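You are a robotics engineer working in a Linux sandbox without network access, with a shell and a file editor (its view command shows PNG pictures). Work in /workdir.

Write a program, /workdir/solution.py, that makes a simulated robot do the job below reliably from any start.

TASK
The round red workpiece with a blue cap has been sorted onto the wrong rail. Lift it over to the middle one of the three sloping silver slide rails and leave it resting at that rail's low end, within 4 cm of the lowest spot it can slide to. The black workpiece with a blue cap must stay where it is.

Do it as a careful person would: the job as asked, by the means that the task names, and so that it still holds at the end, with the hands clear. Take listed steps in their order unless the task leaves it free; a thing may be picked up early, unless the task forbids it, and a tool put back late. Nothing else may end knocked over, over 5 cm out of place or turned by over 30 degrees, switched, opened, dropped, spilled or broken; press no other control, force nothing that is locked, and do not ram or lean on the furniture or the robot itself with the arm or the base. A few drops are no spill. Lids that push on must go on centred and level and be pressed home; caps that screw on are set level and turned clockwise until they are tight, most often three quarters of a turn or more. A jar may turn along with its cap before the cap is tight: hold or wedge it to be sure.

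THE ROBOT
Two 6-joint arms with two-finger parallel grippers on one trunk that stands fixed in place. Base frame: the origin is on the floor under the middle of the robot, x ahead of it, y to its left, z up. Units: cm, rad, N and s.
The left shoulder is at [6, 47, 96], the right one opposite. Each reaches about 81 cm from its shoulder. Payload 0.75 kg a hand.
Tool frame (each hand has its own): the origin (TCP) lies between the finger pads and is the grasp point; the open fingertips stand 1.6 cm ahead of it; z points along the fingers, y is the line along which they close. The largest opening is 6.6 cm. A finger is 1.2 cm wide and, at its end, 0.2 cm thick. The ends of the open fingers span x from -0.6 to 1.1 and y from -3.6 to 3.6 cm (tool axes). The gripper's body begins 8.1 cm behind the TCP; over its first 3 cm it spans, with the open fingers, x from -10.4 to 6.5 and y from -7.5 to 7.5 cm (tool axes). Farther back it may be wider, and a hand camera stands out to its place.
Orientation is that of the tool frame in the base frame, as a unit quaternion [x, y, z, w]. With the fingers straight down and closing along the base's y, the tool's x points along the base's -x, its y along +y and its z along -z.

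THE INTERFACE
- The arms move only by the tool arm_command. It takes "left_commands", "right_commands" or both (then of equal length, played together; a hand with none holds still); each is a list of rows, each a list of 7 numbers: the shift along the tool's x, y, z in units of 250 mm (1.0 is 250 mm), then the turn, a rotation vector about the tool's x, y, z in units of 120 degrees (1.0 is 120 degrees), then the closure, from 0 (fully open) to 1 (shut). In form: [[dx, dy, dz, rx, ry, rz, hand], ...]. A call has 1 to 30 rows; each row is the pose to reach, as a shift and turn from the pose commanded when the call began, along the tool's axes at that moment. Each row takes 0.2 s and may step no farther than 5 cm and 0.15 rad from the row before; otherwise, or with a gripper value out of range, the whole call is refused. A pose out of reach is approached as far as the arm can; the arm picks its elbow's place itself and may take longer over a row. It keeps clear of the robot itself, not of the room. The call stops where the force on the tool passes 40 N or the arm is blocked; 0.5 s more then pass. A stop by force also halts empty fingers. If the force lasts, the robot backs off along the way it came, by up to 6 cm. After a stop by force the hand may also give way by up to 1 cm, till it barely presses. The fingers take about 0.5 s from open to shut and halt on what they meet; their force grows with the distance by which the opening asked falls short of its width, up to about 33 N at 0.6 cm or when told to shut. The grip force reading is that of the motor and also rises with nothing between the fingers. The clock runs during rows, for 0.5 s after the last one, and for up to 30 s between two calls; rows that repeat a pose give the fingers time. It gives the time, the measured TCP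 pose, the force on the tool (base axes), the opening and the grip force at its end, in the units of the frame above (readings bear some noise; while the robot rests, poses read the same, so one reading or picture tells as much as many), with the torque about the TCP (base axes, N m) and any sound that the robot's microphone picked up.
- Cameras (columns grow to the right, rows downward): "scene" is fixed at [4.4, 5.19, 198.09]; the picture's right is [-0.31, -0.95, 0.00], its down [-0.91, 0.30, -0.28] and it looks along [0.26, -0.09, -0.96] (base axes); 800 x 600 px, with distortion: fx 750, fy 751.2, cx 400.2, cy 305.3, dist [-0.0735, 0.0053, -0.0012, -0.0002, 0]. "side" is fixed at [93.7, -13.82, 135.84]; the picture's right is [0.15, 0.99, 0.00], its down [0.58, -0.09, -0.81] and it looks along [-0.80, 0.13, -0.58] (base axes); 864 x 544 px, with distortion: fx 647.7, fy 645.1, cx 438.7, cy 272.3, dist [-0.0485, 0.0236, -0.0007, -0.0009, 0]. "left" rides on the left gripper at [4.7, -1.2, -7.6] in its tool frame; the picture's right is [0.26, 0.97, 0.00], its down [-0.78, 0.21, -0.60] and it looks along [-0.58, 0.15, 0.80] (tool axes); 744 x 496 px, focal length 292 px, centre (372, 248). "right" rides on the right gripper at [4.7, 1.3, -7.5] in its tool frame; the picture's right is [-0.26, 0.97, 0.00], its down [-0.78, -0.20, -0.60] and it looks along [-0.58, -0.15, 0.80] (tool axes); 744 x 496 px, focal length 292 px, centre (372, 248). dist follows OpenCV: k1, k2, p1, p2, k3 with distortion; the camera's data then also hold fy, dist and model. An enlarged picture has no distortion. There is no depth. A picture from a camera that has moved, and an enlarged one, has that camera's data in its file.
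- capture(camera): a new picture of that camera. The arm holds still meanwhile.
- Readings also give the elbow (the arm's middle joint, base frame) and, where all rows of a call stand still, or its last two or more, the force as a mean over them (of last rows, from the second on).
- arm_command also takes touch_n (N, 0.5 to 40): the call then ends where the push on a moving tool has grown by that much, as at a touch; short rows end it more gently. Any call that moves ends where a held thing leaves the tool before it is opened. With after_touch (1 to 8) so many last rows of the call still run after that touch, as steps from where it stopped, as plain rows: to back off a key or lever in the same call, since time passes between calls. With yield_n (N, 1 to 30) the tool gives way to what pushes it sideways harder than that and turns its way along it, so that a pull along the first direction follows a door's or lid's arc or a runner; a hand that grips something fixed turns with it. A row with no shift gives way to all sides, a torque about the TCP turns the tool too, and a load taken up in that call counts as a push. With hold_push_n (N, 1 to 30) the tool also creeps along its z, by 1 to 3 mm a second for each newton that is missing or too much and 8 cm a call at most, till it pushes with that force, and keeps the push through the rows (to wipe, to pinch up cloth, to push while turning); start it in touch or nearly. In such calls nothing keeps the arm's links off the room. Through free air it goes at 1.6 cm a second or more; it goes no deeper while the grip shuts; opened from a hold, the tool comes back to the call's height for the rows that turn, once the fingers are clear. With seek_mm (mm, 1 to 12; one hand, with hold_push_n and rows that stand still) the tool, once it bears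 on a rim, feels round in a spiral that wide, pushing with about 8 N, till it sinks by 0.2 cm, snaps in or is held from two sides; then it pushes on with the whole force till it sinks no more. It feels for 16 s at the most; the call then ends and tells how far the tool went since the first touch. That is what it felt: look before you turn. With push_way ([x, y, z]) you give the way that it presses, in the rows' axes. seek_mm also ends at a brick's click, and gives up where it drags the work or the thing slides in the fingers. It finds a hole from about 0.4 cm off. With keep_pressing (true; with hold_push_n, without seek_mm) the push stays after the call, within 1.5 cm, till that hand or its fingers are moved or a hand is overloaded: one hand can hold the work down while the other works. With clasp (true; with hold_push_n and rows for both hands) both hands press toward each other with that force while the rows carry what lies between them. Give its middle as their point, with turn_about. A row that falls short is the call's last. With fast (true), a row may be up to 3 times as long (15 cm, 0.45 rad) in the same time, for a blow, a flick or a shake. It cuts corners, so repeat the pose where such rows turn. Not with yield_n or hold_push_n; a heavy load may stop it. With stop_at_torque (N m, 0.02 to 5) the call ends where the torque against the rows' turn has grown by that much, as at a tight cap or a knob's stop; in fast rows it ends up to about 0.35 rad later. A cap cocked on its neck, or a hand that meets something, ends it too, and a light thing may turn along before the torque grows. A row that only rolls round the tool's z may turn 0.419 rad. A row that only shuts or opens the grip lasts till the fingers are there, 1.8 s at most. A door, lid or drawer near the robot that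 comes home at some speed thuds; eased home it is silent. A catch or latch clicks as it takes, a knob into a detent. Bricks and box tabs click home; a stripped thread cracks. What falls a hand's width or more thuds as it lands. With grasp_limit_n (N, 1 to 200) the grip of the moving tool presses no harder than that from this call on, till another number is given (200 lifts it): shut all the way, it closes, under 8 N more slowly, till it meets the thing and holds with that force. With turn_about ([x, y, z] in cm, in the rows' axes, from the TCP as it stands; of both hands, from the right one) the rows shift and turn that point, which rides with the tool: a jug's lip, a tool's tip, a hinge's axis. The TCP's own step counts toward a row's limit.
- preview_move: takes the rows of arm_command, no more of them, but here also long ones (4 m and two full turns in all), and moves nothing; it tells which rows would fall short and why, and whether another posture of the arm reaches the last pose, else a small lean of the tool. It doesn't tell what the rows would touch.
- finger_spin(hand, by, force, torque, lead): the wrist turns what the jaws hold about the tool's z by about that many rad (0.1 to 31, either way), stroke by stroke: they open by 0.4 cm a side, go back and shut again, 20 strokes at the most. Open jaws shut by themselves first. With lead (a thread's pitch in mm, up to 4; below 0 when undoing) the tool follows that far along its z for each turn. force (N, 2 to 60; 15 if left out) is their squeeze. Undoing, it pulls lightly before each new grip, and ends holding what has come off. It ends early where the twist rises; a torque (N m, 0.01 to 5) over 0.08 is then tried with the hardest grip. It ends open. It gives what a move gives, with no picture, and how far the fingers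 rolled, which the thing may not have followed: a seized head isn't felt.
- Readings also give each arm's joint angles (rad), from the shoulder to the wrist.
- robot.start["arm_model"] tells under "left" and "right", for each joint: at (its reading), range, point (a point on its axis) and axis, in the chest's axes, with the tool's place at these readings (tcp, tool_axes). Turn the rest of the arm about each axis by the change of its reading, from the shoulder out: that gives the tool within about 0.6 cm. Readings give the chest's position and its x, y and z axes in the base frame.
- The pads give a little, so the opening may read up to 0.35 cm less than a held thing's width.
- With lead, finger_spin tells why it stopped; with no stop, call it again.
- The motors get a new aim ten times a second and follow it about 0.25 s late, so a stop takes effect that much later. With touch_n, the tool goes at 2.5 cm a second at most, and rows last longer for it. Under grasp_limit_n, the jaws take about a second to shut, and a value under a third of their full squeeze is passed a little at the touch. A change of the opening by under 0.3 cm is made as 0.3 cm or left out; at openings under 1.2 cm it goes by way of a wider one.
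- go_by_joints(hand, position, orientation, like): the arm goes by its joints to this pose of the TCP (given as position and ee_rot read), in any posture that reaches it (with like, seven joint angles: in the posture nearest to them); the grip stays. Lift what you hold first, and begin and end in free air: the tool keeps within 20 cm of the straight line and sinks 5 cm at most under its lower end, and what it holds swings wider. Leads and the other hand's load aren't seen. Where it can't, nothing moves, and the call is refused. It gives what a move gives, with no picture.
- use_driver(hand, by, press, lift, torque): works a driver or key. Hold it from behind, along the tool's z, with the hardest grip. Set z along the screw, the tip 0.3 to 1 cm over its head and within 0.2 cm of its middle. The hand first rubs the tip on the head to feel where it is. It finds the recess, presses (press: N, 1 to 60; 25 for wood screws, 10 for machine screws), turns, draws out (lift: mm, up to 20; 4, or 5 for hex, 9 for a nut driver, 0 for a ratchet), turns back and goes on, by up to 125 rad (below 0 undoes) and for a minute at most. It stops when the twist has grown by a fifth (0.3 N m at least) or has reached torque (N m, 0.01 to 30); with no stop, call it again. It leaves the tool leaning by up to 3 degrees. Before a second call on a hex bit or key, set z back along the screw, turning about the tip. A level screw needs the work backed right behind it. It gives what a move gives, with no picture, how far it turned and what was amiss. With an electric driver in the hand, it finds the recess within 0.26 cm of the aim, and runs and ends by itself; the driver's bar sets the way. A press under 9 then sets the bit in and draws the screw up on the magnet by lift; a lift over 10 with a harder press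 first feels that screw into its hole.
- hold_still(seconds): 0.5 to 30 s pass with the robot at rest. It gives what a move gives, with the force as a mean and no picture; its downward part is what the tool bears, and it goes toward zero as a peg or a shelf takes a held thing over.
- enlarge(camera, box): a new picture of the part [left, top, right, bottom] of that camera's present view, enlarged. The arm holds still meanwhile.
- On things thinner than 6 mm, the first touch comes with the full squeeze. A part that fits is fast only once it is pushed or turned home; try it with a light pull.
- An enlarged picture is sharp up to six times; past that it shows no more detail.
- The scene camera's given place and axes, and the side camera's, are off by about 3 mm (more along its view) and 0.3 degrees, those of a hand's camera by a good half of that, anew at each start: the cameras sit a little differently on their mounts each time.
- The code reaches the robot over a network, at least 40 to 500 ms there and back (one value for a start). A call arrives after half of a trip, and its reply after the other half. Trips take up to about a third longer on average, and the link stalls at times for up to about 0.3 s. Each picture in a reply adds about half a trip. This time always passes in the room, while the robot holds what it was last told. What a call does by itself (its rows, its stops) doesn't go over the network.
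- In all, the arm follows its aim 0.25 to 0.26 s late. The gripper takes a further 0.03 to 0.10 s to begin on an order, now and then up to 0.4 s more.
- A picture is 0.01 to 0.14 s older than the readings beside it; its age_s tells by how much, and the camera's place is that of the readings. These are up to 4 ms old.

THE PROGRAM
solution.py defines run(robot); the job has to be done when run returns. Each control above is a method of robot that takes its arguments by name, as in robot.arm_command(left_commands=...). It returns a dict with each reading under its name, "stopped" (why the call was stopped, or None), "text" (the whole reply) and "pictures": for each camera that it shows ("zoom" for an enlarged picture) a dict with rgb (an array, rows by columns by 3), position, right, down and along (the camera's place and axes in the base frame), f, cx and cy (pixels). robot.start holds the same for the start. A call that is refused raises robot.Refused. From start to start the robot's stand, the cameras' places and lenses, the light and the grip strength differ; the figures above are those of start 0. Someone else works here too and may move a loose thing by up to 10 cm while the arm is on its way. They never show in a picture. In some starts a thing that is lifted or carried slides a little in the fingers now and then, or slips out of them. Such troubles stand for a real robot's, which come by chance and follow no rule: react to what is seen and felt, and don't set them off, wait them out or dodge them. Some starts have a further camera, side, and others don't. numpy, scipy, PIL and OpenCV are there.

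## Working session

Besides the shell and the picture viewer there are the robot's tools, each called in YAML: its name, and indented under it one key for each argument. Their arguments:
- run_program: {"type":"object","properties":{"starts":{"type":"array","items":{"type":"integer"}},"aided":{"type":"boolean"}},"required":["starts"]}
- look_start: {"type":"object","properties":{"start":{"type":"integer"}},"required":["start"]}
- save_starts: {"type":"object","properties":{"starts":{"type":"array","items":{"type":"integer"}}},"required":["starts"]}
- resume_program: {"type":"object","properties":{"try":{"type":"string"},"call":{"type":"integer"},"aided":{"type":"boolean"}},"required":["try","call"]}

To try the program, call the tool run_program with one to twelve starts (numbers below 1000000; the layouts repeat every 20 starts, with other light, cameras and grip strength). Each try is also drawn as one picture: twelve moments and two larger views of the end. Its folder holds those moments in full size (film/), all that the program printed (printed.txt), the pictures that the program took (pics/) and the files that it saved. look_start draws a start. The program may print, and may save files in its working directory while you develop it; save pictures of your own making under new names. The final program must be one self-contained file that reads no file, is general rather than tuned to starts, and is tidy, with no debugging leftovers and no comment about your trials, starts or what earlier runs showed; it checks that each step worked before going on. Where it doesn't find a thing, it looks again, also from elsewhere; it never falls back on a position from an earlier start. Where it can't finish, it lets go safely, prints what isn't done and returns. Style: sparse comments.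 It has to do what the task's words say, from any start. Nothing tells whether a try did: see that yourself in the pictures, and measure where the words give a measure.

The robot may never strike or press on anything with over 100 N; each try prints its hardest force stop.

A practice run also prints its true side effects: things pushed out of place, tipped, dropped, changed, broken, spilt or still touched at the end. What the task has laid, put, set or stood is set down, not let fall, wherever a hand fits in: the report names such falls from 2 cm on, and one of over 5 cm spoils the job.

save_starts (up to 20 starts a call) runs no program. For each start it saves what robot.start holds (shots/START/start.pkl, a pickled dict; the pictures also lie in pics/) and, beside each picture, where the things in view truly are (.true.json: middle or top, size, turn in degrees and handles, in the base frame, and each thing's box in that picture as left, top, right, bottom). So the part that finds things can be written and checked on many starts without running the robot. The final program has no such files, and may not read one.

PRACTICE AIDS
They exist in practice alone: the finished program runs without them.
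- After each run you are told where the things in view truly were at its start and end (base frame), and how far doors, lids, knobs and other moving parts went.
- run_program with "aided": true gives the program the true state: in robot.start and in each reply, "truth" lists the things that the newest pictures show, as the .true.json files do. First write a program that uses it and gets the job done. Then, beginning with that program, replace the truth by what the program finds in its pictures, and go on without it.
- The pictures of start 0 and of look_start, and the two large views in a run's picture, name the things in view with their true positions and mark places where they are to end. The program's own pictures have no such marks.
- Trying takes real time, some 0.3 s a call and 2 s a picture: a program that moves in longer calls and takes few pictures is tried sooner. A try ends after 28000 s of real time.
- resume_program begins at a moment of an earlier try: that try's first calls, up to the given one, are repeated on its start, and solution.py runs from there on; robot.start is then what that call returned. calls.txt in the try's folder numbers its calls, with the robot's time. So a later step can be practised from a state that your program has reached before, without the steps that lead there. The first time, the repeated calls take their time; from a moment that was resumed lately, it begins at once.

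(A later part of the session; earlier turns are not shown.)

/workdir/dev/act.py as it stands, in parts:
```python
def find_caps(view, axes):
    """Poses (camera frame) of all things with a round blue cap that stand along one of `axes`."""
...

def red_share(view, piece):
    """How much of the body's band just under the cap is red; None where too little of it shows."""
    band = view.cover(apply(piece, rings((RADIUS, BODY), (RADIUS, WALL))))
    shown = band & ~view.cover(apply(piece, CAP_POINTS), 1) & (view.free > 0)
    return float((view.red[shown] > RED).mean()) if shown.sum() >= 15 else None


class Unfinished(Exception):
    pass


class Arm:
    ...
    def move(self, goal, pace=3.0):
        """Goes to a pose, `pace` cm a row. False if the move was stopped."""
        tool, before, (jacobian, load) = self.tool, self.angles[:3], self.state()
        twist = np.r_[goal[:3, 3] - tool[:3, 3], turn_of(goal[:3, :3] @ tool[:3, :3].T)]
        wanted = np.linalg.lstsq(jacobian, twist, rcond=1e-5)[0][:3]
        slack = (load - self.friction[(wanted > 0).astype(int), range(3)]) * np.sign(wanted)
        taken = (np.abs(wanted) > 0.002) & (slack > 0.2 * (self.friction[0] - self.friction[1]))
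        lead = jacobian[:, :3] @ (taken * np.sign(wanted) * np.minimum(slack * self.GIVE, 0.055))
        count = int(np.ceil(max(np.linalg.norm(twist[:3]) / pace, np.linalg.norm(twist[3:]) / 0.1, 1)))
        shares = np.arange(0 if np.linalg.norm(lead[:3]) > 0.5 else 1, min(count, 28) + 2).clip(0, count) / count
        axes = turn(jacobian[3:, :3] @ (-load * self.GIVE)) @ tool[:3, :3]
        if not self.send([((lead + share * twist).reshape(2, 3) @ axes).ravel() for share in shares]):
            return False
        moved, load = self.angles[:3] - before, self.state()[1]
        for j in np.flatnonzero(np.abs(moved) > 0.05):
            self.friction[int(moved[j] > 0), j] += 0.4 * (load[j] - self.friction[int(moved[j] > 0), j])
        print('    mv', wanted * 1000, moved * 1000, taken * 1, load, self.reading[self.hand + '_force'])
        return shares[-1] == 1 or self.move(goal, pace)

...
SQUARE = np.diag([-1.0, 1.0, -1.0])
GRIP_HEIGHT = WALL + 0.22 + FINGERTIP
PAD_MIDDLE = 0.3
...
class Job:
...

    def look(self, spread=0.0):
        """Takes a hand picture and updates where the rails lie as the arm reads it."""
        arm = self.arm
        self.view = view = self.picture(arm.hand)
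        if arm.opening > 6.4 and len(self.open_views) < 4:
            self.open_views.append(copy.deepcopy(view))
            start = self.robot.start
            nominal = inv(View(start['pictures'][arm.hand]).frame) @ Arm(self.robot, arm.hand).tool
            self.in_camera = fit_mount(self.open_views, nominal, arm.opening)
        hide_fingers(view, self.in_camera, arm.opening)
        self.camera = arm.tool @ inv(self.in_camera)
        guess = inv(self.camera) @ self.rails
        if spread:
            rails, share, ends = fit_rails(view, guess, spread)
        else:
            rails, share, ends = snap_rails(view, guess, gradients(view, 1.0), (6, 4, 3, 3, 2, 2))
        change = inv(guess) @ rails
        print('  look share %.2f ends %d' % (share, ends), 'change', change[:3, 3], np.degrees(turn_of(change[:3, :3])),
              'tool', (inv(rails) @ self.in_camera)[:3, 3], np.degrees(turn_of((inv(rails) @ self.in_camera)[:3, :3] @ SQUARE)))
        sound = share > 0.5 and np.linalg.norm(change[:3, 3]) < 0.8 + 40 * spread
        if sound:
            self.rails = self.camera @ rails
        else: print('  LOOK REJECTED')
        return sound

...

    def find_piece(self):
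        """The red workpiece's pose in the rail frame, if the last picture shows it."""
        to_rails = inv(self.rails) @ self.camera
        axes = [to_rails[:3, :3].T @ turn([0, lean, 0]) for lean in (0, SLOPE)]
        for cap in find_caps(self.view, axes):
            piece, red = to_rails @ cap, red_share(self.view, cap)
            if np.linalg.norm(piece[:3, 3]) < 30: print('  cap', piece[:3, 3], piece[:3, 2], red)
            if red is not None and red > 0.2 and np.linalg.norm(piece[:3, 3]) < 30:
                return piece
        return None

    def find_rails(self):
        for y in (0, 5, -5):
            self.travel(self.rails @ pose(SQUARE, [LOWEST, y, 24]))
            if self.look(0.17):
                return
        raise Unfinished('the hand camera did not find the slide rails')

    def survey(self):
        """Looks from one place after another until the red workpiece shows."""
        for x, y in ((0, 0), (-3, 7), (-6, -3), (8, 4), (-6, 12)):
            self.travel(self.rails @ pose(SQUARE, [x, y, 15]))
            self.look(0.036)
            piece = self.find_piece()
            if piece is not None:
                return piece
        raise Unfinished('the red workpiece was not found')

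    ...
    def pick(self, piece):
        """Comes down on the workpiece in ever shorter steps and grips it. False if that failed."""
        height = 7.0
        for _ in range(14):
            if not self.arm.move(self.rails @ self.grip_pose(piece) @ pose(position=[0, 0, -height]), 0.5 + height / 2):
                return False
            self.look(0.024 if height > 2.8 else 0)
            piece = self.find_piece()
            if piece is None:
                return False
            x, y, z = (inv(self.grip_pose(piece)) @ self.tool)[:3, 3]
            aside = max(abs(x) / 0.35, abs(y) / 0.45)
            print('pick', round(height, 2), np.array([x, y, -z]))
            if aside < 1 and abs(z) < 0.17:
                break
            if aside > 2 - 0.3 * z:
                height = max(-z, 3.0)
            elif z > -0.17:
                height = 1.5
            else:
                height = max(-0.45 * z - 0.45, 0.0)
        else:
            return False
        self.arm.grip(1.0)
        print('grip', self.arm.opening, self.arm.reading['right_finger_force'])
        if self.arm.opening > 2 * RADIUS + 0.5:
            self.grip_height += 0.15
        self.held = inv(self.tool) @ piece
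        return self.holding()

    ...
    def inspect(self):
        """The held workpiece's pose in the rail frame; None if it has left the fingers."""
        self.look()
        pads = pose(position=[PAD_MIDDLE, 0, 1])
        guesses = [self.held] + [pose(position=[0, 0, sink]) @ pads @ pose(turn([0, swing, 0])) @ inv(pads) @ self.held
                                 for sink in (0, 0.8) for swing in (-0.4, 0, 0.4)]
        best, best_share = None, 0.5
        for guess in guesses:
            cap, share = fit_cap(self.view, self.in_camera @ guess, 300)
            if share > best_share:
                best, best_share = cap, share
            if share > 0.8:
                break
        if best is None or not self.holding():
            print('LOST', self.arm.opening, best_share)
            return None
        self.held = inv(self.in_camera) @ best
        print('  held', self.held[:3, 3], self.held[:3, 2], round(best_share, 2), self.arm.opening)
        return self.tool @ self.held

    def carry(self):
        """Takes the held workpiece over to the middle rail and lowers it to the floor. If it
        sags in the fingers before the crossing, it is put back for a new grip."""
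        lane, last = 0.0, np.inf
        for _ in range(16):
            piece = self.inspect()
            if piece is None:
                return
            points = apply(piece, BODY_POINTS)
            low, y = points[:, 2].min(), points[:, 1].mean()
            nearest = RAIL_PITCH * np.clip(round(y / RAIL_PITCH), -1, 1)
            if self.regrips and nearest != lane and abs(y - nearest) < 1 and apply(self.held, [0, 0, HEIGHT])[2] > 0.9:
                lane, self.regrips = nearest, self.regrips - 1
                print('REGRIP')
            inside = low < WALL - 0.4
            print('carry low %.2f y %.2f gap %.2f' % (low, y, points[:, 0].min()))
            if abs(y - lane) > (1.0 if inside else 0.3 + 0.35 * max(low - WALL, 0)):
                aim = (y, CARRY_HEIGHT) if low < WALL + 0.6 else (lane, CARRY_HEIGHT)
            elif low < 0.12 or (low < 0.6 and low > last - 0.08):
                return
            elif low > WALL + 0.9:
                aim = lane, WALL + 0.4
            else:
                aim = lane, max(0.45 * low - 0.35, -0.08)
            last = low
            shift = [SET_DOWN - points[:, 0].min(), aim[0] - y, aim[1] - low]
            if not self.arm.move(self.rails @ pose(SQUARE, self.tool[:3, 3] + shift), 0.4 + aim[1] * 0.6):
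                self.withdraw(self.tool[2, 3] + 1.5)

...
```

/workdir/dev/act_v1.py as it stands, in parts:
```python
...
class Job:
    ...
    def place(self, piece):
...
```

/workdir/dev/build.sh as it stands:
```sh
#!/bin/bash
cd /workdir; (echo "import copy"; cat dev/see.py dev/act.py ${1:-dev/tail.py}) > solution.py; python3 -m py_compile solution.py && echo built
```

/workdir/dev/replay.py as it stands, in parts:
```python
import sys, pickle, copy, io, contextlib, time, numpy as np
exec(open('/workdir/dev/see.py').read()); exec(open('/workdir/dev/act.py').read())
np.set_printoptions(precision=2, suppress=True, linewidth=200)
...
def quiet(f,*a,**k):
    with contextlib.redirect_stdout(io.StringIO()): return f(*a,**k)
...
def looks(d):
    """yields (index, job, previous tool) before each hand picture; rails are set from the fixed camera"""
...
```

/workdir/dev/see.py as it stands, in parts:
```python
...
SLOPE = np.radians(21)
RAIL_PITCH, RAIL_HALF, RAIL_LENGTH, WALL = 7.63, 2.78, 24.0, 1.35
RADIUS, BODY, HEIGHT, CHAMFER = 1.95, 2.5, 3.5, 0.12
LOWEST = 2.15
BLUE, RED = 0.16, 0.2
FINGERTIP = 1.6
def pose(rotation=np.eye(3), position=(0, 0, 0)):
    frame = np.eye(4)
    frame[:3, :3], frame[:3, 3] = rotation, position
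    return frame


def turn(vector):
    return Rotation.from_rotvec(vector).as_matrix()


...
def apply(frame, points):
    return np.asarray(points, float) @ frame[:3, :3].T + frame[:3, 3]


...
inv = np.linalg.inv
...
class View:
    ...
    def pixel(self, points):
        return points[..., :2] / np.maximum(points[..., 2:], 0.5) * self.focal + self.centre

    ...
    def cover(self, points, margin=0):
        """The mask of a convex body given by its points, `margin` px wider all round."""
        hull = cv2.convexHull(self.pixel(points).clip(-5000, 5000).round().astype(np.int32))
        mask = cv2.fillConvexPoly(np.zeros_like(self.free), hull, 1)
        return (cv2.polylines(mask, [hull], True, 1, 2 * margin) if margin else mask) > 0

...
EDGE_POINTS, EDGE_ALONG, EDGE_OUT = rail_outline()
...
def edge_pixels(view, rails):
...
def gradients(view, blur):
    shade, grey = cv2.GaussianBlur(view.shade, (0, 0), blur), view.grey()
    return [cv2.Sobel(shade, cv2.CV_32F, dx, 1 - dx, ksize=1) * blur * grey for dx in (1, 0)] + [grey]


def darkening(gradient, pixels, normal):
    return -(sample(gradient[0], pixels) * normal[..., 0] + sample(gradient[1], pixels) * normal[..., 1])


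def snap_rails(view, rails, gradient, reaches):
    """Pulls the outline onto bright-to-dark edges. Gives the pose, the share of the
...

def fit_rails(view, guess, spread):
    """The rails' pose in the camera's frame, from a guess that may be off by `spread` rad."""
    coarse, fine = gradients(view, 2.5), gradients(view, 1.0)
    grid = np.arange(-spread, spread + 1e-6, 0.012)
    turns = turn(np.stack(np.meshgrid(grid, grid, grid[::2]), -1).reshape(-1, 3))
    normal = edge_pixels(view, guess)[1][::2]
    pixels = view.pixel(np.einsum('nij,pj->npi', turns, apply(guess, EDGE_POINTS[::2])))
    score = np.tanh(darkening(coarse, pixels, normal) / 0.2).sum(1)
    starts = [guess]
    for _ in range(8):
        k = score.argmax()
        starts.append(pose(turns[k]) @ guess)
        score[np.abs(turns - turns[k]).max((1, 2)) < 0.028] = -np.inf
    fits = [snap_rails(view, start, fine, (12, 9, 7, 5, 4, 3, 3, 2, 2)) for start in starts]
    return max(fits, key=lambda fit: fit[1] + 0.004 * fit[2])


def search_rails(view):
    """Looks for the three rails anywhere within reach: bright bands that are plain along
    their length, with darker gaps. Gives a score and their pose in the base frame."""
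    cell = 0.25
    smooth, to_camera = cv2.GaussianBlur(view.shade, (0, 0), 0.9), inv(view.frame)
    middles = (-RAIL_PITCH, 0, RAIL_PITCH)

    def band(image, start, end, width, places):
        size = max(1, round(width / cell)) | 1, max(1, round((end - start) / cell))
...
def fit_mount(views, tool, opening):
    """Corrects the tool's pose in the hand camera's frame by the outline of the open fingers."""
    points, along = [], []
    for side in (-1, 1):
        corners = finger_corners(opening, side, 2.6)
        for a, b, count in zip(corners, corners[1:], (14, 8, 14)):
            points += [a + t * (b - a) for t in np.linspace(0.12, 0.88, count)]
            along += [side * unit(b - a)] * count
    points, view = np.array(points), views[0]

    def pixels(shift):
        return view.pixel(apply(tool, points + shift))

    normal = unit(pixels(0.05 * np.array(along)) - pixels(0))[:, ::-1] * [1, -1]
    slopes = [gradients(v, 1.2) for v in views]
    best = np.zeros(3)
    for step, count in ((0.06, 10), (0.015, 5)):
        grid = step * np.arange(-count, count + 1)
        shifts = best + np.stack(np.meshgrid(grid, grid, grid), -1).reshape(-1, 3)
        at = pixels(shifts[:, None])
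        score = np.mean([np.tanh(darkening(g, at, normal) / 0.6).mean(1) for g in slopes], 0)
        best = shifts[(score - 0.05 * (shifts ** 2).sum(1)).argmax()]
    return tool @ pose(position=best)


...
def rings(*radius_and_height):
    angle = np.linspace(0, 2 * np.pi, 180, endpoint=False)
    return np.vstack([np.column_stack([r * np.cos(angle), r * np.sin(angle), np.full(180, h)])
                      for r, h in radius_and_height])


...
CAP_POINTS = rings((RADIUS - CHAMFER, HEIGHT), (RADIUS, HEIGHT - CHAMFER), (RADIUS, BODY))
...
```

View /workdir/dev/m.jpg

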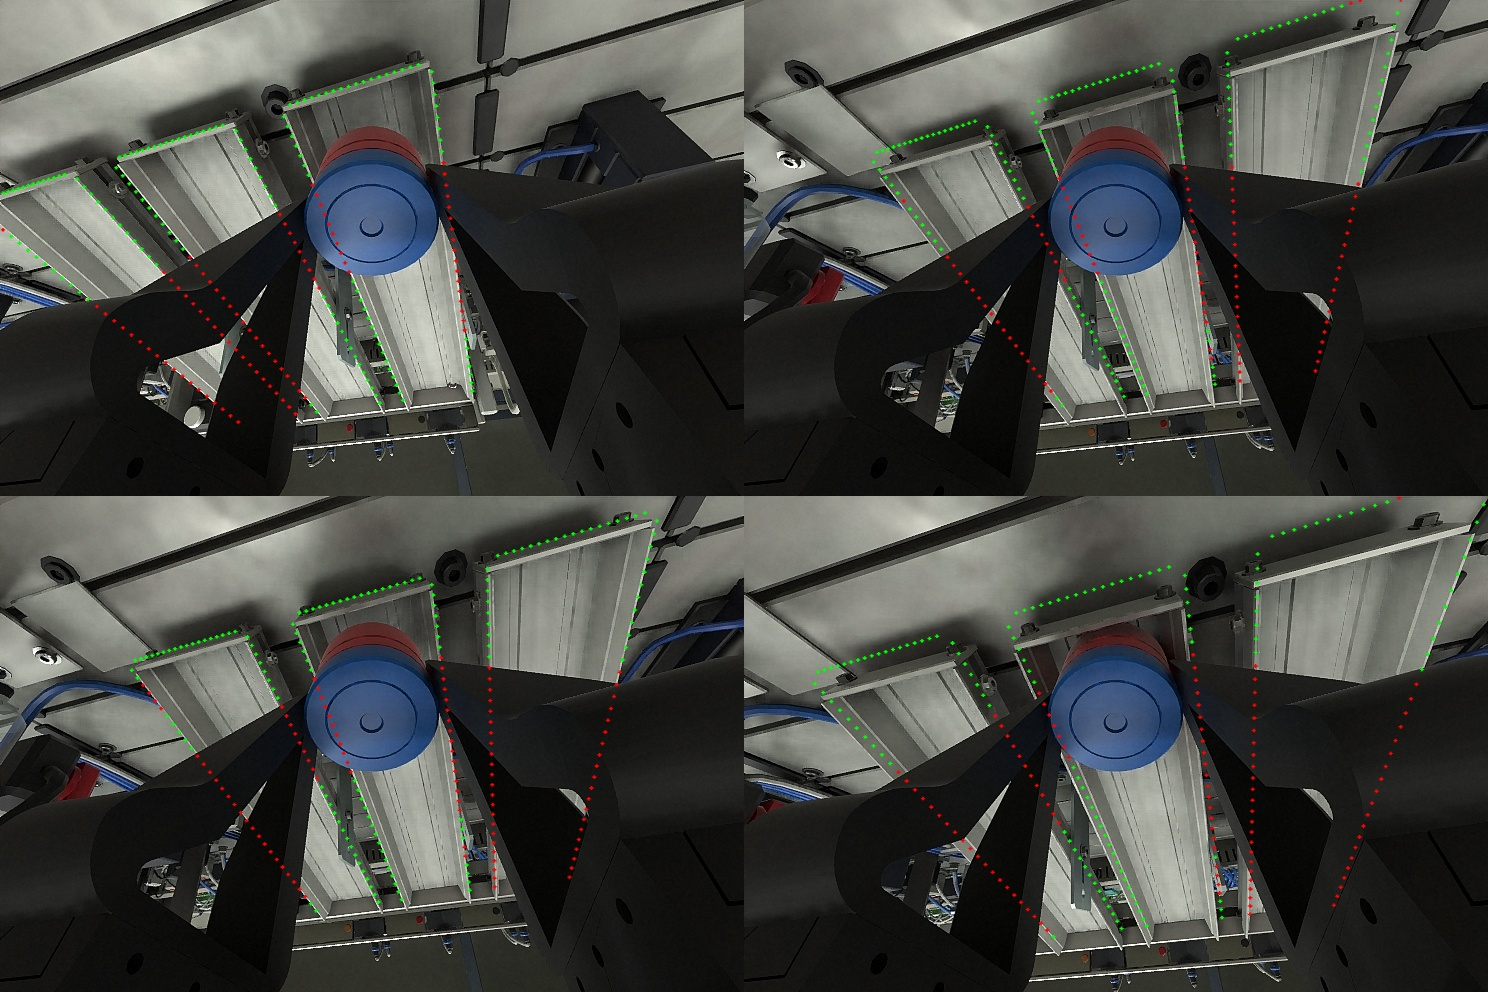

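```bash
cd /workdir; python3 - <<'E'
s=open('/workdir/dev/see.py').read()
a=s.index("def fit_rails("); b=s.index("def search_rails(")
s=s[:a]+'''def grid(*axes):
    return np.stack(np.meshgrid(*axes), -1).reshape(-1, len(axes))


SWING = 0.012 * np.arange(-14, 15)
SWINGS = np.array([pose(rotation) for rotation in turn(grid(SWING, SWING, SWING[::2]))])
SHIFTS = np.array([pose(position=p) for p in grid(*(0.15 * np.arange(-n, n + 1) for n in (7, 5, 3)))])


def fit_rails(view, guess, wide):
    """The rails' pose in the camera's frame and the share of their outline that fits.
    The guess may be off by a centimetre or, with `wide`, by ten degrees of view."""
    guesses = SWINGS @ guess if wide else guess @ SHIFTS
    coarse, fine = gradients(view, 2.5), gradients(view, 1.0)
    pixels = view.pixel(np.einsum('nij,pj->npi', guesses[:, :3, :3], EDGE_POINTS[::2]) + guesses[:, None, :3, 3])
    score = np.tanh(darkening(coarse, pixels, edge_pixels(view, guess)[1][::2]) / 0.2).sum(1)
    starts = [guess]
    for _ in range(8 if wide else 3):
        best = score.argmax()
        starts.append(guesses[best])
        score[np.linalg.norm(pixels - pixels[best], axis=2).mean(1) < (9 if wide else 5)] = -np.inf
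    reaches = (12, 9, 7) * wide + (6, 4, 3, 3, 2, 2)
    return max((snap_rails(view, start, fine, reaches) for start in starts), key=lambda fit: fit[1] + 0.004 * fit[2])


'''+s[b:]
s=s.replace("""        grid = step * np.arange(-count, count + 1)
        shifts = best + np.stack(np.meshgrid(grid, grid, grid), -1).reshape(-1, 3)
""","""        shifts = best + grid(*[step * np.arange(-count, count + 1)] * 3)
""")
open('/workdir/dev/see.py','w').write(s)
s=open('/workdir/dev/act.py').read()
s=s.replace("def look(self, spread=0.0):","def look(self, wide=False):")
s=s.replace("""        if spread:
            rails, share, ends = fit_rails(view, guess, spread)
        else:
            rails, share, ends = snap_rails(view, guess, gradients(view, 1.0), (6, 4, 3, 3, 2, 2))
""","""        rails, share, ends = fit_rails(view, guess, wide)
        self.dbg = share, ends, inv(guess) @ rails
""")
s=s.replace("np.linalg.norm(change[:3, 3]) < 0.8 + 40 * spread","np.linalg.norm(change[:3, 3]) < (7.5 if wide else 1.6)")
s=s.replace("self.look(0.17)","self.look(wide=True)").replace("self.look(0.036)","self.look()").replace("self.look(0.024 if height > 2.8 else 0)","self.look()")
open('/workdir/dev/act.py','w').write(s)
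E
cat > dev/t7.py <<'E'
exec(open('/workdir/dev/replay.py').read())
for d in sys.argv[1:]:
    out=[];t=time.time();n=0
    for i,job,prev in looks(d):
        ok=quiet(job.look,prev is None); s,e,c=job.dbg; n+=1
        out.append('%d:%.2f/%d/%.1f%s'%(i,s,e,np.linalg.norm(c[:3,3]),'' if ok else '!'))
    print(d,'%.2f'%((time.time()-t)/n),' '.join(out))
E
python3 dev/t7.py runs/008_start* runs/006_start3
```

```text
runs/008_start1 0.20 6:0.80/49/0.9 8:0.81/51/0.5 10:0.81/40/0.6 13:0.81/51/0.6 15:0.86/46/0.6 18:0.81/53/0.6 20:0.87/45/0.6 23:0.81/52/0.6 25:0.77/34/0.8 28:0.81/51/0.8 30:0.88/49/0.6 33:0.84/53/0.6 35:0.85/43/0.6 38:0.79/52/0.6 40:0.87/49/0.6 42:0.85/47/0.1 44:0.83/32/0.5 46:0.84/27/0.3 48:0.83/28/0.1 50:0.87/39/0.1 52:0.83/31/0.0 54:0.80/32/0.3 56:0.92/51/0.3 58:0.94/54/0.4 60:0.85/52/0.1 62:0.81/48/0.1 64:0.83/45/0.0 68:0.83/52/0.5
runs/008_start3 0.25 4:0.86/53/1.8 6:0.89/54/0.3 8:0.94/53/0.1 10:0.91/52/0.1 12:0.93/40/0.0 14:0.87/32/0.0 16:0.94/44/0.0 18:0.92/39/0.1 20:0.89/32/0.0 22:0.88/34/0.0 25:0.88/46/0.1 29:0.91/54/0.2 31:0.93/54/0.1 33:0.93/53/0.1 35:0.93/40/0.0 37:0.89/34/0.1 39:0.89/36/0.0 41:0.91/47/0.1 43:0.89/46/0.1 45:0.84/45/0.0 47:0.85/45/0.0 49:0.83/44/0.0 53:0.94/53/0.3
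runs/008_start4 0.29 6:0.91/50/3.3 8:0.85/52/1.0 10:0.85/48/0.6 13:0.90/52/0.7 15:0.73/30/0.7 18:0.75/53/0.5 20:0.89/52/0.5 22:0.83/45/0.3 24:0.85/35/0.2 26:0.82/28/0.0 28:0.79/32/0.0 30:0.85/46/0.2 32:0.71/40/0.7 34:0.80/51/0.3 36:0.83/52/0.1 38:0.80/52/0.0 40:0.77/49/0.0 44:0.85/51/0.5
runs/008_start5 0.26 5:0.84/50/0.7 7:0.83/54/0.3 9:0.94/54/0.4 11:0.91/50/0.1 13:0.88/35/0.1 15:0.86/30/0.0 20:0.85/52/0.5 22:0.91/51/0.4 24:0.91/51/0.1 26:0.88/37/0.1 28:0.89/32/0.1 30:0.91/41/0.1 32:0.87/32/0.1 34:0.84/34/0.0 36:0.93/54/0.1 38:0.92/54/0.2 40:0.88/53/0.1 42:0.86/53/0.0 44:0.88/54/0.0 48:0.90/49/0.3
runs/006_start3 0.23 6:0.84/50/1.9 8:0.91/54/0.4 10:0.94/53/0.1 12:0.88/49/0.2 14:0.93/43/0.1 16:0.87/33/0.1 18:0.91/35/0.0 20:0.87/32/0.0 22:0.90/33/0.0 24:0.88/40/0.0 26:0.93/49/0.0 28:0.85/40/0.0 30:0.89/42/0.1 32:0.84/33/0.2 34:0.84/31/0.1 36:0.79/29/0.1 38:0.82/31/0.1 40:0.80/29/0.1 42:0.81/30/0.1 44:0.80/30/0.0 46:0.73/26/0.1 48:0.76/24/0.1 52:0.91/51/0.5 54:0.84/36/0.2
```

```bash
cd /workdir; grep -v "  mv\|look" runs/008_start1/out.txt | sed -n 1,32p | cut -c1-130;  grep -v "  mv\|look" runs/008_start4/out.txt | sed -n 1,18p | cut -c1-130
cat > dev/t8.py <<'E'
exec(open('/workdir/dev/replay.py').read())
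ims=[]
for d,idx in (('runs/008_start1',(10,15,40)),('runs/008_start4',(10,15,20))):
  for i,job,prev in looks(d):
    quiet(job.look,prev is None)
    if i in idx:
        v=job.view; to=inv(job.rails)@job.camera
        caps=find_caps(v,[to[:3,:3].T]); 
        cap=min(caps,key=lambda c:np.linalg.norm(c[:3,3]))
        c=v.pixel(apply(cap,[0,0,3])).astype(int); im=v.rgb[...,::-1].astype(np.uint8)
        band = v.cover(apply(cap, rings((RADIUS, BODY), (RADIUS, WALL)))); shown = band & ~v.cover(apply(cap, CAP_POINTS), 1) & (v.free > 0)
        print(i,shown.sum(),np.percentile(v.red[shown],[10,50,90]) if shown.any() else None, v.rgb[shown].mean(0))
        im2=im.copy(); im2[shown]=(0,255,0)
        ims.append(np.vstack([cv2.resize(x[c[1]-50:c[1]+50,c[0]-50:c[0]+50],None,fx=2.6,fy=2.6) for x in (im,im2)]))
cv2.imwrite('dev/m.jpg',np.hstack(ims))
E
python3 dev/t8.py
```

```text
  #3 [([47.8, -0.6, 81.3], 21), ([50.0, 29.0, 79.7], 0)]
rails scene 1.54 [47.32 -8.25 80.63]
  #6 [([47.8, -0.6, 81.3], 21), ([50.0, 29.0, 79.7], 0)]
  #8 [([47.8, -0.6, 81.3], 21), ([50.0, 29.0, 79.7], 0)]
  cap [ 2.19  7.53 -0.03] [0. 0. 1.] 0.9315960912052117
  #10 [([47.8, -0.6, 81.3], 21), ([50.0, 29.0, 79.7], 0)]
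  cap [ 1.71  7.58 -0.02] [ 0. -0.  1.] 0.010869565217391304
  #13 [([47.8, -0.6, 81.3], 21), ([50.0, 29.0, 79.7], 0)]
  cap [ 2.26  7.58 -0.19] [0. 0. 1.] 0.8867924528301887
  #15 [([47.8, -0.6, 81.3], 21), ([50.0, 29.0, 79.7], 0)]
  cap [ 2.22  7.59 -0.03] [ 0. -0.  1.] 0.023809523809523808
  #18 [([47.8, -0.6, 81.3], 21), ([50.0, 29.0, 79.7], 0)]
  cap [ 2.22  7.6  -0.18] [-0.  0.  1.] 0.8666666666666667
  #20 [([47.8, -0.6, 81.3], 21), ([50.0, 29.0, 79.7], 0)]
  cap [ 2.23  7.59 -0.04] [ 0. -0.  1.] 0.019417475728155338
  #23 [([47.8, -0.6, 81.3], 21), ([50.0, 29.0, 79.7], 0)]
  cap [ 2.21  7.57 -0.09] [-0.  0.  1.] 0.9060150375939849
  #25 [([47.8, -0.6, 81.3], 21), ([50.0, 29.0, 79.7], 0)]
  cap [ 2.25  7.59 -0.11] [ 0. -0.  1.] 0.0625
  #28 [([47.8, -0.6, 81.3], 21), ([50.0, 29.0, 79.7], 0)]
  cap [ 2.22  7.58 -0.13] [-0.  0.  1.] 0.8982456140350877
  #30 [([47.8, -0.6, 81.3], 21), ([50.0, 29.0, 79.7], 0)]
  cap [ 1.7   7.59 -0.05] [ 0. -0.  1.] 0.17293233082706766
  #33 [([47.8, -0.6, 81.3], 21), ([50.0, 29.0, 79.7], 0)]
  cap [ 2.18  7.53 -0.  ] [-0. -0.  1.] 0.8986928104575164
  #35 [([47.8, -0.6, 81.3], 21), ([50.0, 29.0, 79.7], 0)]
  cap [ 2.23  7.58 -0.05] [ 0. -0.  1.] 0.07339449541284404
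  #38 [([47.8, -0.6, 81.3], 21), ([50.0, 29.0, 79.7], 0)]
  cap [ 2.21  7.55 -0.16] [-0.  0.  1.] 0.8961937716262975
  #40 [([47.8, -0.6, 81.3], 21), ([50.0, 29.0, 79.7], 0)]
  cap [ 2.23  7.59 -0.05] [ 0. -0.  1.] 0.2463768115942029
pick 7.0 [-0.4   0.17  7.25]
  #3 [([47.8, -0.6, 81.3], 21), ([50.0, 29.0, 79.7], 0)]
rails scene 1.61 [47.56 -7.5  80.72]
  #6 [([47.8, -0.6, 81.3], 21)]
  #8 [([47.8, -0.6, 81.3], 21)]
  cap [2.1  7.54 0.16] [ 0. -0.  1.] 0.9338842975206612
  #10 [([47.8, -0.6, 81.3], 21), ([50.0, 29.0, 79.7], 0)]
  cap [2.17 7.62 0.02] [ 0. -0.  1.] 0.06837606837606838
  #13 [([47.8, -0.6, 81.3], 21)]
  cap [2.13 7.57 0.05] [-0. -0.  1.] 0.9256505576208178
  #15 [([47.8, -0.6, 81.3], 21), ([50.0, 29.0, 79.7], 0)]
  cap [2.18 7.44 0.24] [-0. -0.  1.] 0.06
  #18 [([47.8, -0.6, 81.3], 21)]
  cap [2.13 7.54 0.13] [-0. -0.  1.] 0.9094827586206896
  #20 [([47.8, -0.6, 81.3], 21), ([50.0, 29.0, 79.7], 0)]
  cap [2.18 7.62 0.03] [ 0. -0.  1.] 0.24193548387096775
pick 7.0 [-0.5  -0.02  7.25]
  #22 [([47.8, -0.6, 81.3], 21), ([50.0, 29.0, 79.7], 0)]
  cap [2.11 7.64 0.05] [-0.  0.  1.] 0.8163672654690619
10 84 [0.05 0.12 0.17] [72.5  52.68 53.05]
15 82 [0.11 0.15 0.18] [69.98 47.12 46.01]
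40 135 [0.06 0.16 0.22] [78.59 52.67 53.84]
10 116 [0.1  0.16 0.19] [83.01 55.72 55.26]
15 73 [0.11 0.16 0.2 ] [84.42 55.81 54.7 ]
20 125 [0.08 0.16 0.22] [71.85 46.3  46.92]
```

View /workdir/dev/m.jpg

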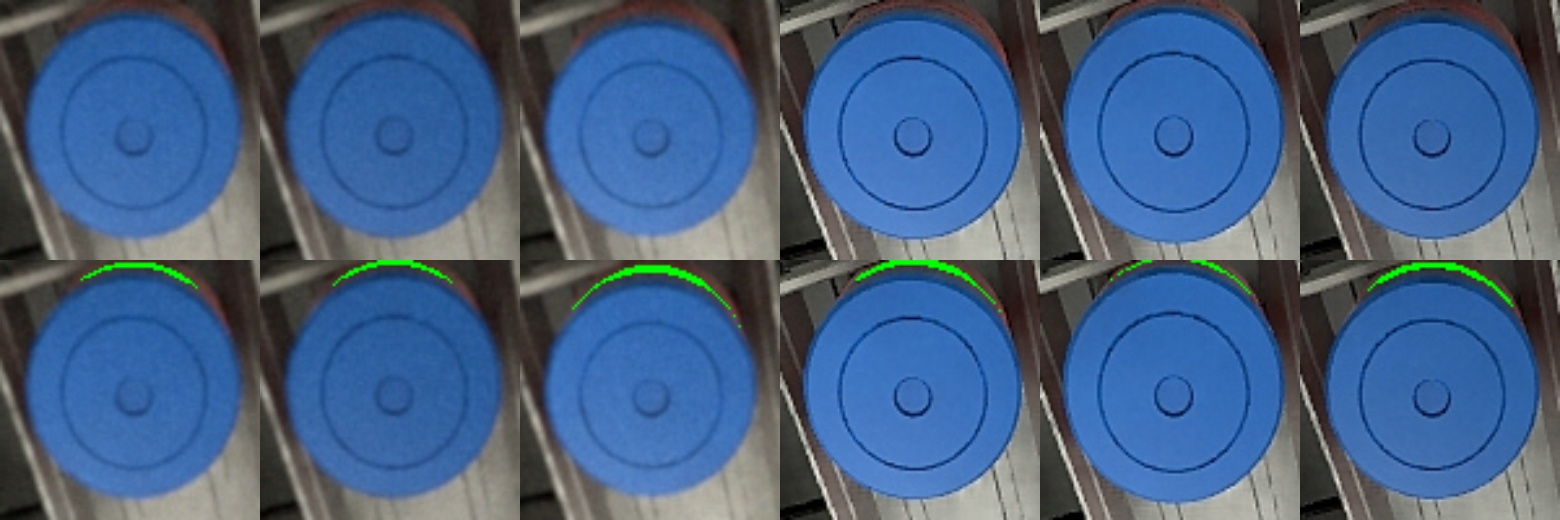

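```bash
cd /workdir; python3 - <<'E'
s=open('/workdir/dev/act.py').read()
a=s.index("def red_share("); b=s.index("class Unfinished")
s=s[:a]+'''def looks_red(view, piece):
    """Whether the body shows red just under the cap."""
    band = view.cover(apply(piece, rings((RADIUS, BODY), (RADIUS, WALL))))
    shown = band & ~view.cover(apply(piece, CAP_POINTS), 1) & (view.free > 0)
    return shown.sum() >= 15 and np.percentile(view.red[shown], 65) > RED


'''+s[b:]
a=s.index("    def find_piece("); b=s.index("    def find_rails(")
s=s[:a]+'''    def find_piece(self, near=None):
        """The red workpiece's pose in the rail frame, if the last picture shows it. From
        straight above its body is hidden; it is then known by lying `near` its last place."""
        to_rails = inv(self.rails) @ self.camera
        axes = [to_rails[:3, :3].T @ turn([0, lean, 0]) for lean in (0, SLOPE)]
        for cap in find_caps(self.view, axes):
            piece, red = to_rails @ cap, looks_red(self.view, cap)
            if np.linalg.norm(piece[:3, 3]) < 30: print('  cap', piece[:3, 3], piece[:3, 2], red)
            same = near is not None and np.linalg.norm(piece[:3, 3] - near[:3, 3]) < 1.5
            if same or (red and np.linalg.norm(piece[:3, 3]) < 30):
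                return piece
        return None

'''+s[b:]
s=s.replace("""            piece = self.find_piece()
            if piece is None:
                return False""","""            piece = self.find_piece(piece if height else None)
            if piece is None:
                return False""")
s=s.replace("GRIP_HEIGHT = WALL + 0.22 + FINGERTIP","GRIP_HEIGHT = WALL + 0.3 + FINGERTIP")
s=s.replace("""            aside = max(abs(x) / 0.35, abs(y) / 0.45)""","""            aside = max(abs(x), abs(y)) / 0.45""")
s=s.replace("if aside < 1 and abs(z) < 0.17:","if aside < 1 and -0.28 < z < 0.17:")
s=s.replace("elif z > -0.17:","elif z > -0.28:")
s=s.replace("taken = (np.abs(wanted) > 0.002)","taken = (np.abs(wanted) > [0.002, 0.002, 0.005])")
s=s.replace("elif low < 0.12 or","elif low < 0.2 or")
s=s.replace("for x, y in ((0, 0), (-3, 7)","for x, y in ((-1, 0), (-3, 7)")
open('/workdir/dev/act.py','w').write(s)
s=open('/workdir/dev/see.py').read()
s=s.replace("BLUE, RED = 0.16, 0.2","BLUE, RED = 0.16, 0.12")
open('/workdir/dev/see.py','w').write(s)
E
dev/build.sh
```

```text
built
```

run_program:
  starts: [6,7,8,9,10,11,12,13,14,15,16,17]
  aided: true

```text
start 6: the program ran to its end; ended at 47 s after 32 calls; force stops 0; side effects: none; picture: runs/009_start6/film.png
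truly, at the start (base frame, cm): capped workpiece middle [37.8, -0.6, 81.3], turned -90.0 degrees; second slide rail top [47.3, -8.2, 83.6], turned -90.0 degrees; sorter air pressure knob middle [34.9, -25.3, 95.1], turned to 1440.0 degrees (shut 0.0, open 2400.0); cap middle [37.2, -0.6, 82.8], turned -90.0 degrees; workpiece middle [57.7, 11.0, 94.7], turned 25.0 degrees; workpiece middle [57.7, 11.0, 92.2], turned 2.0 degrees; workpiece magazine pusher middle [50.5, 11.0, 82.2], slid to 0.0 (shut 0.0, open 8.0); sorter air valve middle [39.3, -25.3, 83.6], turned to 90.0 degrees (shut 0.0, open 90.0); cap feeder air pressure knob middle [35.0, -40.5, 93.6], turned to 1440.0 degrees (shut 0.0, open 2400.0); workpiece middle [57.7, 11.0, 89.7], turned -21.0 degrees; workpiece middle [57.7, 11.0, 87.2], turned -44.0 degrees; cap middle [40.0, 29.0, 81.3], turned -90.0 degrees; capped workpiece middle [40.0, 29.0, 79.7], turned -90.0 degrees; workpiece middle [57.7, 11.0, 82.2], turned -90.0 degrees; cap feeder air valve middle [39.4, -40.5, 82.1], turned to 90.0 degrees (shut 0.0, open 90.0); first belt pusher middle [65.9, -0.6, 90.4], slid to 0.0 (shut 0.0, open 6.2)
truly, at the end (base frame, cm): capped workpiece middle [37.7, -8.2, 81.3], turned -94.0 degrees; second slide rail top [47.3, -8.2, 83.6], turned -90.0 degrees; sorter air pressure knob middle [34.9, -25.3, 95.1], turned to 1440.0 degrees (shut 0.0, open 2400.0); cap middle [37.2, -8.2, 82.8], turned -94.0 degrees; sorter air valve middle [39.3, -25.3, 83.6], turned to 90.0 degrees (shut 0.0, open 90.0); cap middle [40.0, 29.0, 81.3], turned -90.0 degrees; cap feeder air pressure knob middle [35.0, -40.5, 93.6], turned to 1440.0 degrees (shut 0.0, open 2400.0); workpiece magazine pusher middle [50.5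, 11.0, 82.2], slid to 0.0 (shut 0.0, open 8.0); capped workpiece middle [40.0, 29.0, 79.7], turned -90.0 degrees; workpiece middle [57.7, 11.0, 94.7], turned 25.0 degrees; workpiece middle [57.7, 11.0, 92.2], turned 2.0 degrees; workpiece middle [57.7, 11.0, 89.7], turned -21.0 degrees; workpiece middle [57.7, 11.0, 87.2], turned -44.0 degrees; cap feeder air valve middle [39.4, -40.5, 82.1], turned to 90.0 degrees (shut 0.0, open 90.0); second belt pusher middle [65.9, -8.2, 90.4], slid to 0.0 (shut 0.0, open 6.2); workpiece middle [57.7, 11.0, 82.2], turned -90.0 degrees
truly, parts that move: sorter air pressure knob turns from 0 (shut) to 2400 (open) degrees: 1440 at the start, 1440 to 1440 on the way, 1440 at the end; workpiece magazine pusher slides from 0 (shut) to 80 (open) mm: 0 at the start, 0 to 0 on the way, 0 at the end; sorter air valve turns from 0 (shut) to 90 (open) degrees: 90 at the start, 90 to 90 on the way, 90 at the end; cap feeder air pressure knob turns from 0 (shut) to 2400 (open) degrees: 1440 at the start, 1440 to 1440 on the way, 1440 at the end; cap feeder air valve turns from 0 (shut) to 90 (open) degrees: 90 at the start, 90 to 90 on the way, 90 at the end; first belt pusher slides from 0 (shut) to 62 (open) mm: 0 at the start, 0 to 0 on the way, 0 at the end; third belt pusher slides from 0 (shut) to 62 (open) mm: 0 at the start, 0 to 0 on the way, 0 at the end; second belt pusher slides from 0 (shut) to 62 (open) mm: 0 at the start, 0 to 0 on the way, 0 at the end
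Done. {'grip ': 1, 'pick ': 4, 'carry ': 6}

start 7: the program ran to its end; ended at 36 s after 32 calls; force stops 0; side effects: none; picture: runs/009_start7/film.png
truly, at the start (base frame, cm): capped workpiece middle [47.8, -0.6, 81.3], turned -90.0 degrees; second slide rail top [57.3, -8.2, 83.6], turned -90.0 degrees; sorter air pressure knob middle [44.9, -25.3, 95.1], turned to 1440.0 degrees (shut 0.0, open 2400.0); cap feeder air pressure knob middle [45.0, -40.5, 93.6], turned to 1440.0 degrees (shut 0.0, open 2400.0); sorter air valve middle [49.3, -25.3, 83.6], turned to 90.0 degrees (shut 0.0, open 90.0); cap middle [47.2, -0.6, 82.8], turned -90.0 degrees; cap middle [50.0, 29.0, 81.3], turned -90.0 degrees; capped workpiece middle [50.0, 29.0, 79.7], turned -90.0 degrees; cap feeder air valve middle [49.4, -40.5, 82.1], turned to 90.0 degrees (shut 0.0, open 90.0); workpiece middle [67.7, 11.0, 94.7], turned 25.0 degrees; workpiece middle [67.7, 11.0, 92.2], turned 2.0 degrees; workpiece middle [67.7, 11.0, 89.7], turned -21.0 degrees; workpiece middle [67.7, 11.0, 87.2], turned -44.0 degrees; cap magazine pusher middle [62.8, -41.3, 81.6], slid to 0.0 (shut 0.0, open 8.0); cap middle [62.8, -48.5, 88.1], turned -5.0 degrees; cap middle [62.8, -48.5, 86.8], turned -22.0 degrees
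truly, at the end (base frame, cm): capped workpiece middle [47.8, -8.1, 81.3], turned -91.0 degrees; second slide rail top [57.3, -8.2, 83.6], turned -90.0 degrees; sorter air pressure knob middle [44.9, -25.3, 95.1], turned to 1440.0 degrees (shut 0.0, open 2400.0); cap middle [47.2, -8.1, 82.8], turned -91.0 degrees; sorter air valve middle [49.3, -25.3, 83.6], turned to 90.0 degrees (shut 0.0, open 90.0); cap feeder air pressure knob middle [45.0, -40.5, 93.6], turned to 1440.0 degrees (shut 0.0, open 2400.0); workpiece middle [67.7, 11.0, 94.7], turned 25.0 degrees; workpiece middle [67.7, 11.0, 92.2], turned 2.0 degrees; workpiece middle [67.7, 11.0, 89.7], turned -21.0 degrees; cap middle [50.0, 29.0, 81.3], turned -90.0 degrees; workpiece middle [67.7, 11.0, 87.2], turned -44.0 degrees; cap feeder air valve middle [49.4, -40.5, 82.1], turned to 90.0 degrees (shut 0.0, open 90.0); capped workpiece middle [50.0, 29.0, 79.7], turned -90.0 degrees; second belt pusher middle [75.9, -8.2, 90.4], slid to 0.0 (shut 0.0, open 6.2); first belt pusher middle [75.9, -0.6, 90.4], slid to 0.0 (shut 0.0, open 6.2); third belt pusher middle [75.9, -15.9, 90.4], slid to 0.0 (shut 0.0, open 6.2)
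truly, parts that move: sorter air pressure knob turns from 0 (shut) to 2400 (open) degrees: 1440 at the start, 1440 to 1440 on the way, 1440 at the end; cap feeder air pressure knob turns from 0 (shut) to 2400 (open) degrees: 1440 at the start, 1440 to 1440 on the way, 1440 at the end; sorter air valve turns from 0 (shut) to 90 (open) degrees: 90 at the start, 90 to 90 on the way, 90 at the end; cap feeder air valve turns from 0 (shut) to 90 (open) degrees: 90 at the start, 90 to 90 on the way, 90 at the end; cap magazine pusher slides from 0 (shut) to 80 (open) mm: 0 at the start, 0 to 0 on the way, 0 at the end; third belt pusher slides from 0 (shut) to 62 (open) mm: 0 at the start, 0 to 0 on the way, 0 at the end; second belt pusher slides from 0 (shut) to 62 (open) mm: 0 at the start, 0 to 0 on the way, 0 at the end; first belt pusher slides from 0 (shut) to 62 (open) mm: 0 at the start, 0 to 0 on the way, 0 at the end
Done. {'grip ': 1, 'pick ': 4, 'carry ': 6}

start 8: the program ran to its end; ended at 42 s after 32 calls; force stops 0; side effects: none; picture: runs/009_start8/film.png
truly, at the start (base frame, cm): capped workpiece middle [42.8, -0.6, 81.3], turned -90.0 degrees; second slide rail top [52.3, -8.2, 83.6], turned -90.0 degrees; sorter air pressure knob middle [39.9, -25.3, 95.1], turned to 1440.0 degrees (shut 0.0, open 2400.0); cap feeder air pressure knob middle [40.0, -40.5, 93.6], turned to 1440.0 degrees (shut 0.0, open 2400.0); cap middle [42.2, -0.6, 82.8], turned -90.0 degrees; sorter air valve middle [44.3, -25.3, 83.6], turned to 90.0 degrees (shut 0.0, open 90.0); cap middle [45.0, 29.0, 81.3], turned -90.0 degrees; capped workpiece middle [45.0, 29.0, 79.7], turned -90.0 degrees; workpiece middle [62.7, 11.0, 94.7], turned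 25.0 degrees; workpiece middle [62.7, 11.0, 92.2], turned 2.0 degrees; workpiece middle [62.7, 11.0, 89.7], turned -21.0 degrees; cap feeder air valve middle [44.4, -40.5, 82.1], turned to 90.0 degrees (shut 0.0, open 90.0); workpiece middle [62.7, 11.0, 87.2], turned -44.0 degrees; cap magazine pusher middle [57.8, -41.3, 81.6], slid to 0.0 (shut 0.0, open 8.0); cap middle [57.8, -48.5, 88.1], turned -5.0 degrees; cap middle [57.8, -48.5, 86.8], turned -22.0 degrees
truly, at the end (base frame, cm): capped workpiece middle [42.8, -8.2, 81.3], turned -89.0 degrees; second slide rail top [52.3, -8.2, 83.6], turned -90.0 degrees; sorter air pressure knob middle [39.9, -25.3, 95.1], turned to 1440.0 degrees (shut 0.0, open 2400.0); cap middle [42.2, -8.2, 82.8], turned -89.0 degrees; sorter air valve middle [44.3, -25.3, 83.6], turned to 90.0 degrees (shut 0.0, open 90.0); cap feeder air pressure knob middle [40.0, -40.5, 93.6], turned to 1440.0 degrees (shut 0.0, open 2400.0); workpiece magazine pusher middle [55.5, 11.0, 82.2], slid to 0.0 (shut 0.0, open 8.0); cap middle [45.0, 29.0, 81.3], turned -90.0 degrees; workpiece middle [62.7, 11.0, 94.7], turned 25.0 degrees; workpiece middle [62.7, 11.0, 92.2], turned 2.0 degrees; workpiece middle [62.7, 11.0, 89.7], turned -21.0 degrees; capped workpiece middle [45.0, 29.0, 79.7], turned -90.0 degrees; workpiece middle [62.7, 11.0, 87.2], turned -44.0 degrees; cap feeder air valve middle [44.4, -40.5, 82.1], turned to 90.0 degrees (shut 0.0, open 90.0); second belt pusher middle [70.9, -8.2, 90.4], slid to 0.0 (shut 0.0, open 6.2); third belt pusher middle [70.9, -15.9, 90.4], slid to 0.0 (shut 0.0, open 6.2)
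truly, parts that move: sorter air pressure knob turns from 0 (shut) to 2400 (open) degrees: 1440 at the start, 1440 to 1440 on the way, 1440 at the end; cap feeder air pressure knob turns from 0 (shut) to 2400 (open) degrees: 1440 at the start, 1440 to 1440 on the way, 1440 at the end; sorter air valve turns from 0 (shut) to 90 (open) degrees: 90 at the start, 90 to 90 on the way, 90 at the end; cap feeder air valve turns from 0 (shut) to 90 (open) degrees: 90 at the start, 90 to 90 on the way, 90 at the end; cap magazine pusher slides from 0 (shut) to 80 (open) mm: 0 at the start, 0 to 0 on the way, 0 at the end; third belt pusher slides from 0 (shut) to 62 (open) mm: 0 at the start, 0 to 0 on the way, 0 at the end; second belt pusher slides from 0 (shut) to 62 (open) mm: 0 at the start, 0 to 0 on the way, 0 at the end; first belt pusher slides from 0 (shut) to 62 (open) mm: 0 at the start, 0 to 0 on the way, 0 at the end
Done. {'REJECTED': 1, 'grip ': 1, 'pick ': 4, 'carry ': 6}

start 9: the program ran to its end; ended at 43 s after 33 calls; force stops 0; side effects: none; picture: runs/009_start9/film.png
truly, at the start (base frame, cm): capped workpiece middle [37.8, -0.6, 81.3], turned -90.0 degrees; second slide rail top [47.3, -8.2, 83.6], turned -90.0 degrees; sorter air pressure knob middle [34.9, -25.3, 95.1], turned to 1440.0 degrees (shut 0.0, open 2400.0); cap feeder air pressure knob middle [35.0, -40.5, 93.6], turned to 1440.0 degrees (shut 0.0, open 2400.0); sorter air valve middle [39.3, -25.3, 83.6], turned to 90.0 degrees (shut 0.0, open 90.0); cap middle [37.2, -0.6, 82.8], turned -90.0 degrees; cap feeder air valve middle [39.4, -40.5, 82.1], turned to 90.0 degrees (shut 0.0, open 90.0); workpiece middle [57.7, 11.0, 94.7], turned 25.0 degrees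; workpiece magazine pusher middle [50.5, 11.0, 82.2], slid to 0.0 (shut 0.0, open 8.0); workpiece middle [57.7, 11.0, 92.2], turned 2.0 degrees; workpiece middle [57.7, 11.0, 89.7], turned -21.0 degrees; third belt pusher middle [65.9, -15.9, 90.4], slid to 0.0 (shut 0.0, open 6.2); cap magazine pusher middle [52.8, -41.3, 81.6], slid to 0.0 (shut 0.0, open 8.0); workpiece middle [57.7, 11.0, 87.2], turned -44.0 degrees; cap middle [40.0, 29.0, 81.3], turned -90.0 degrees; cap middle [52.8, -48.5, 88.1], turned -5.0 degrees
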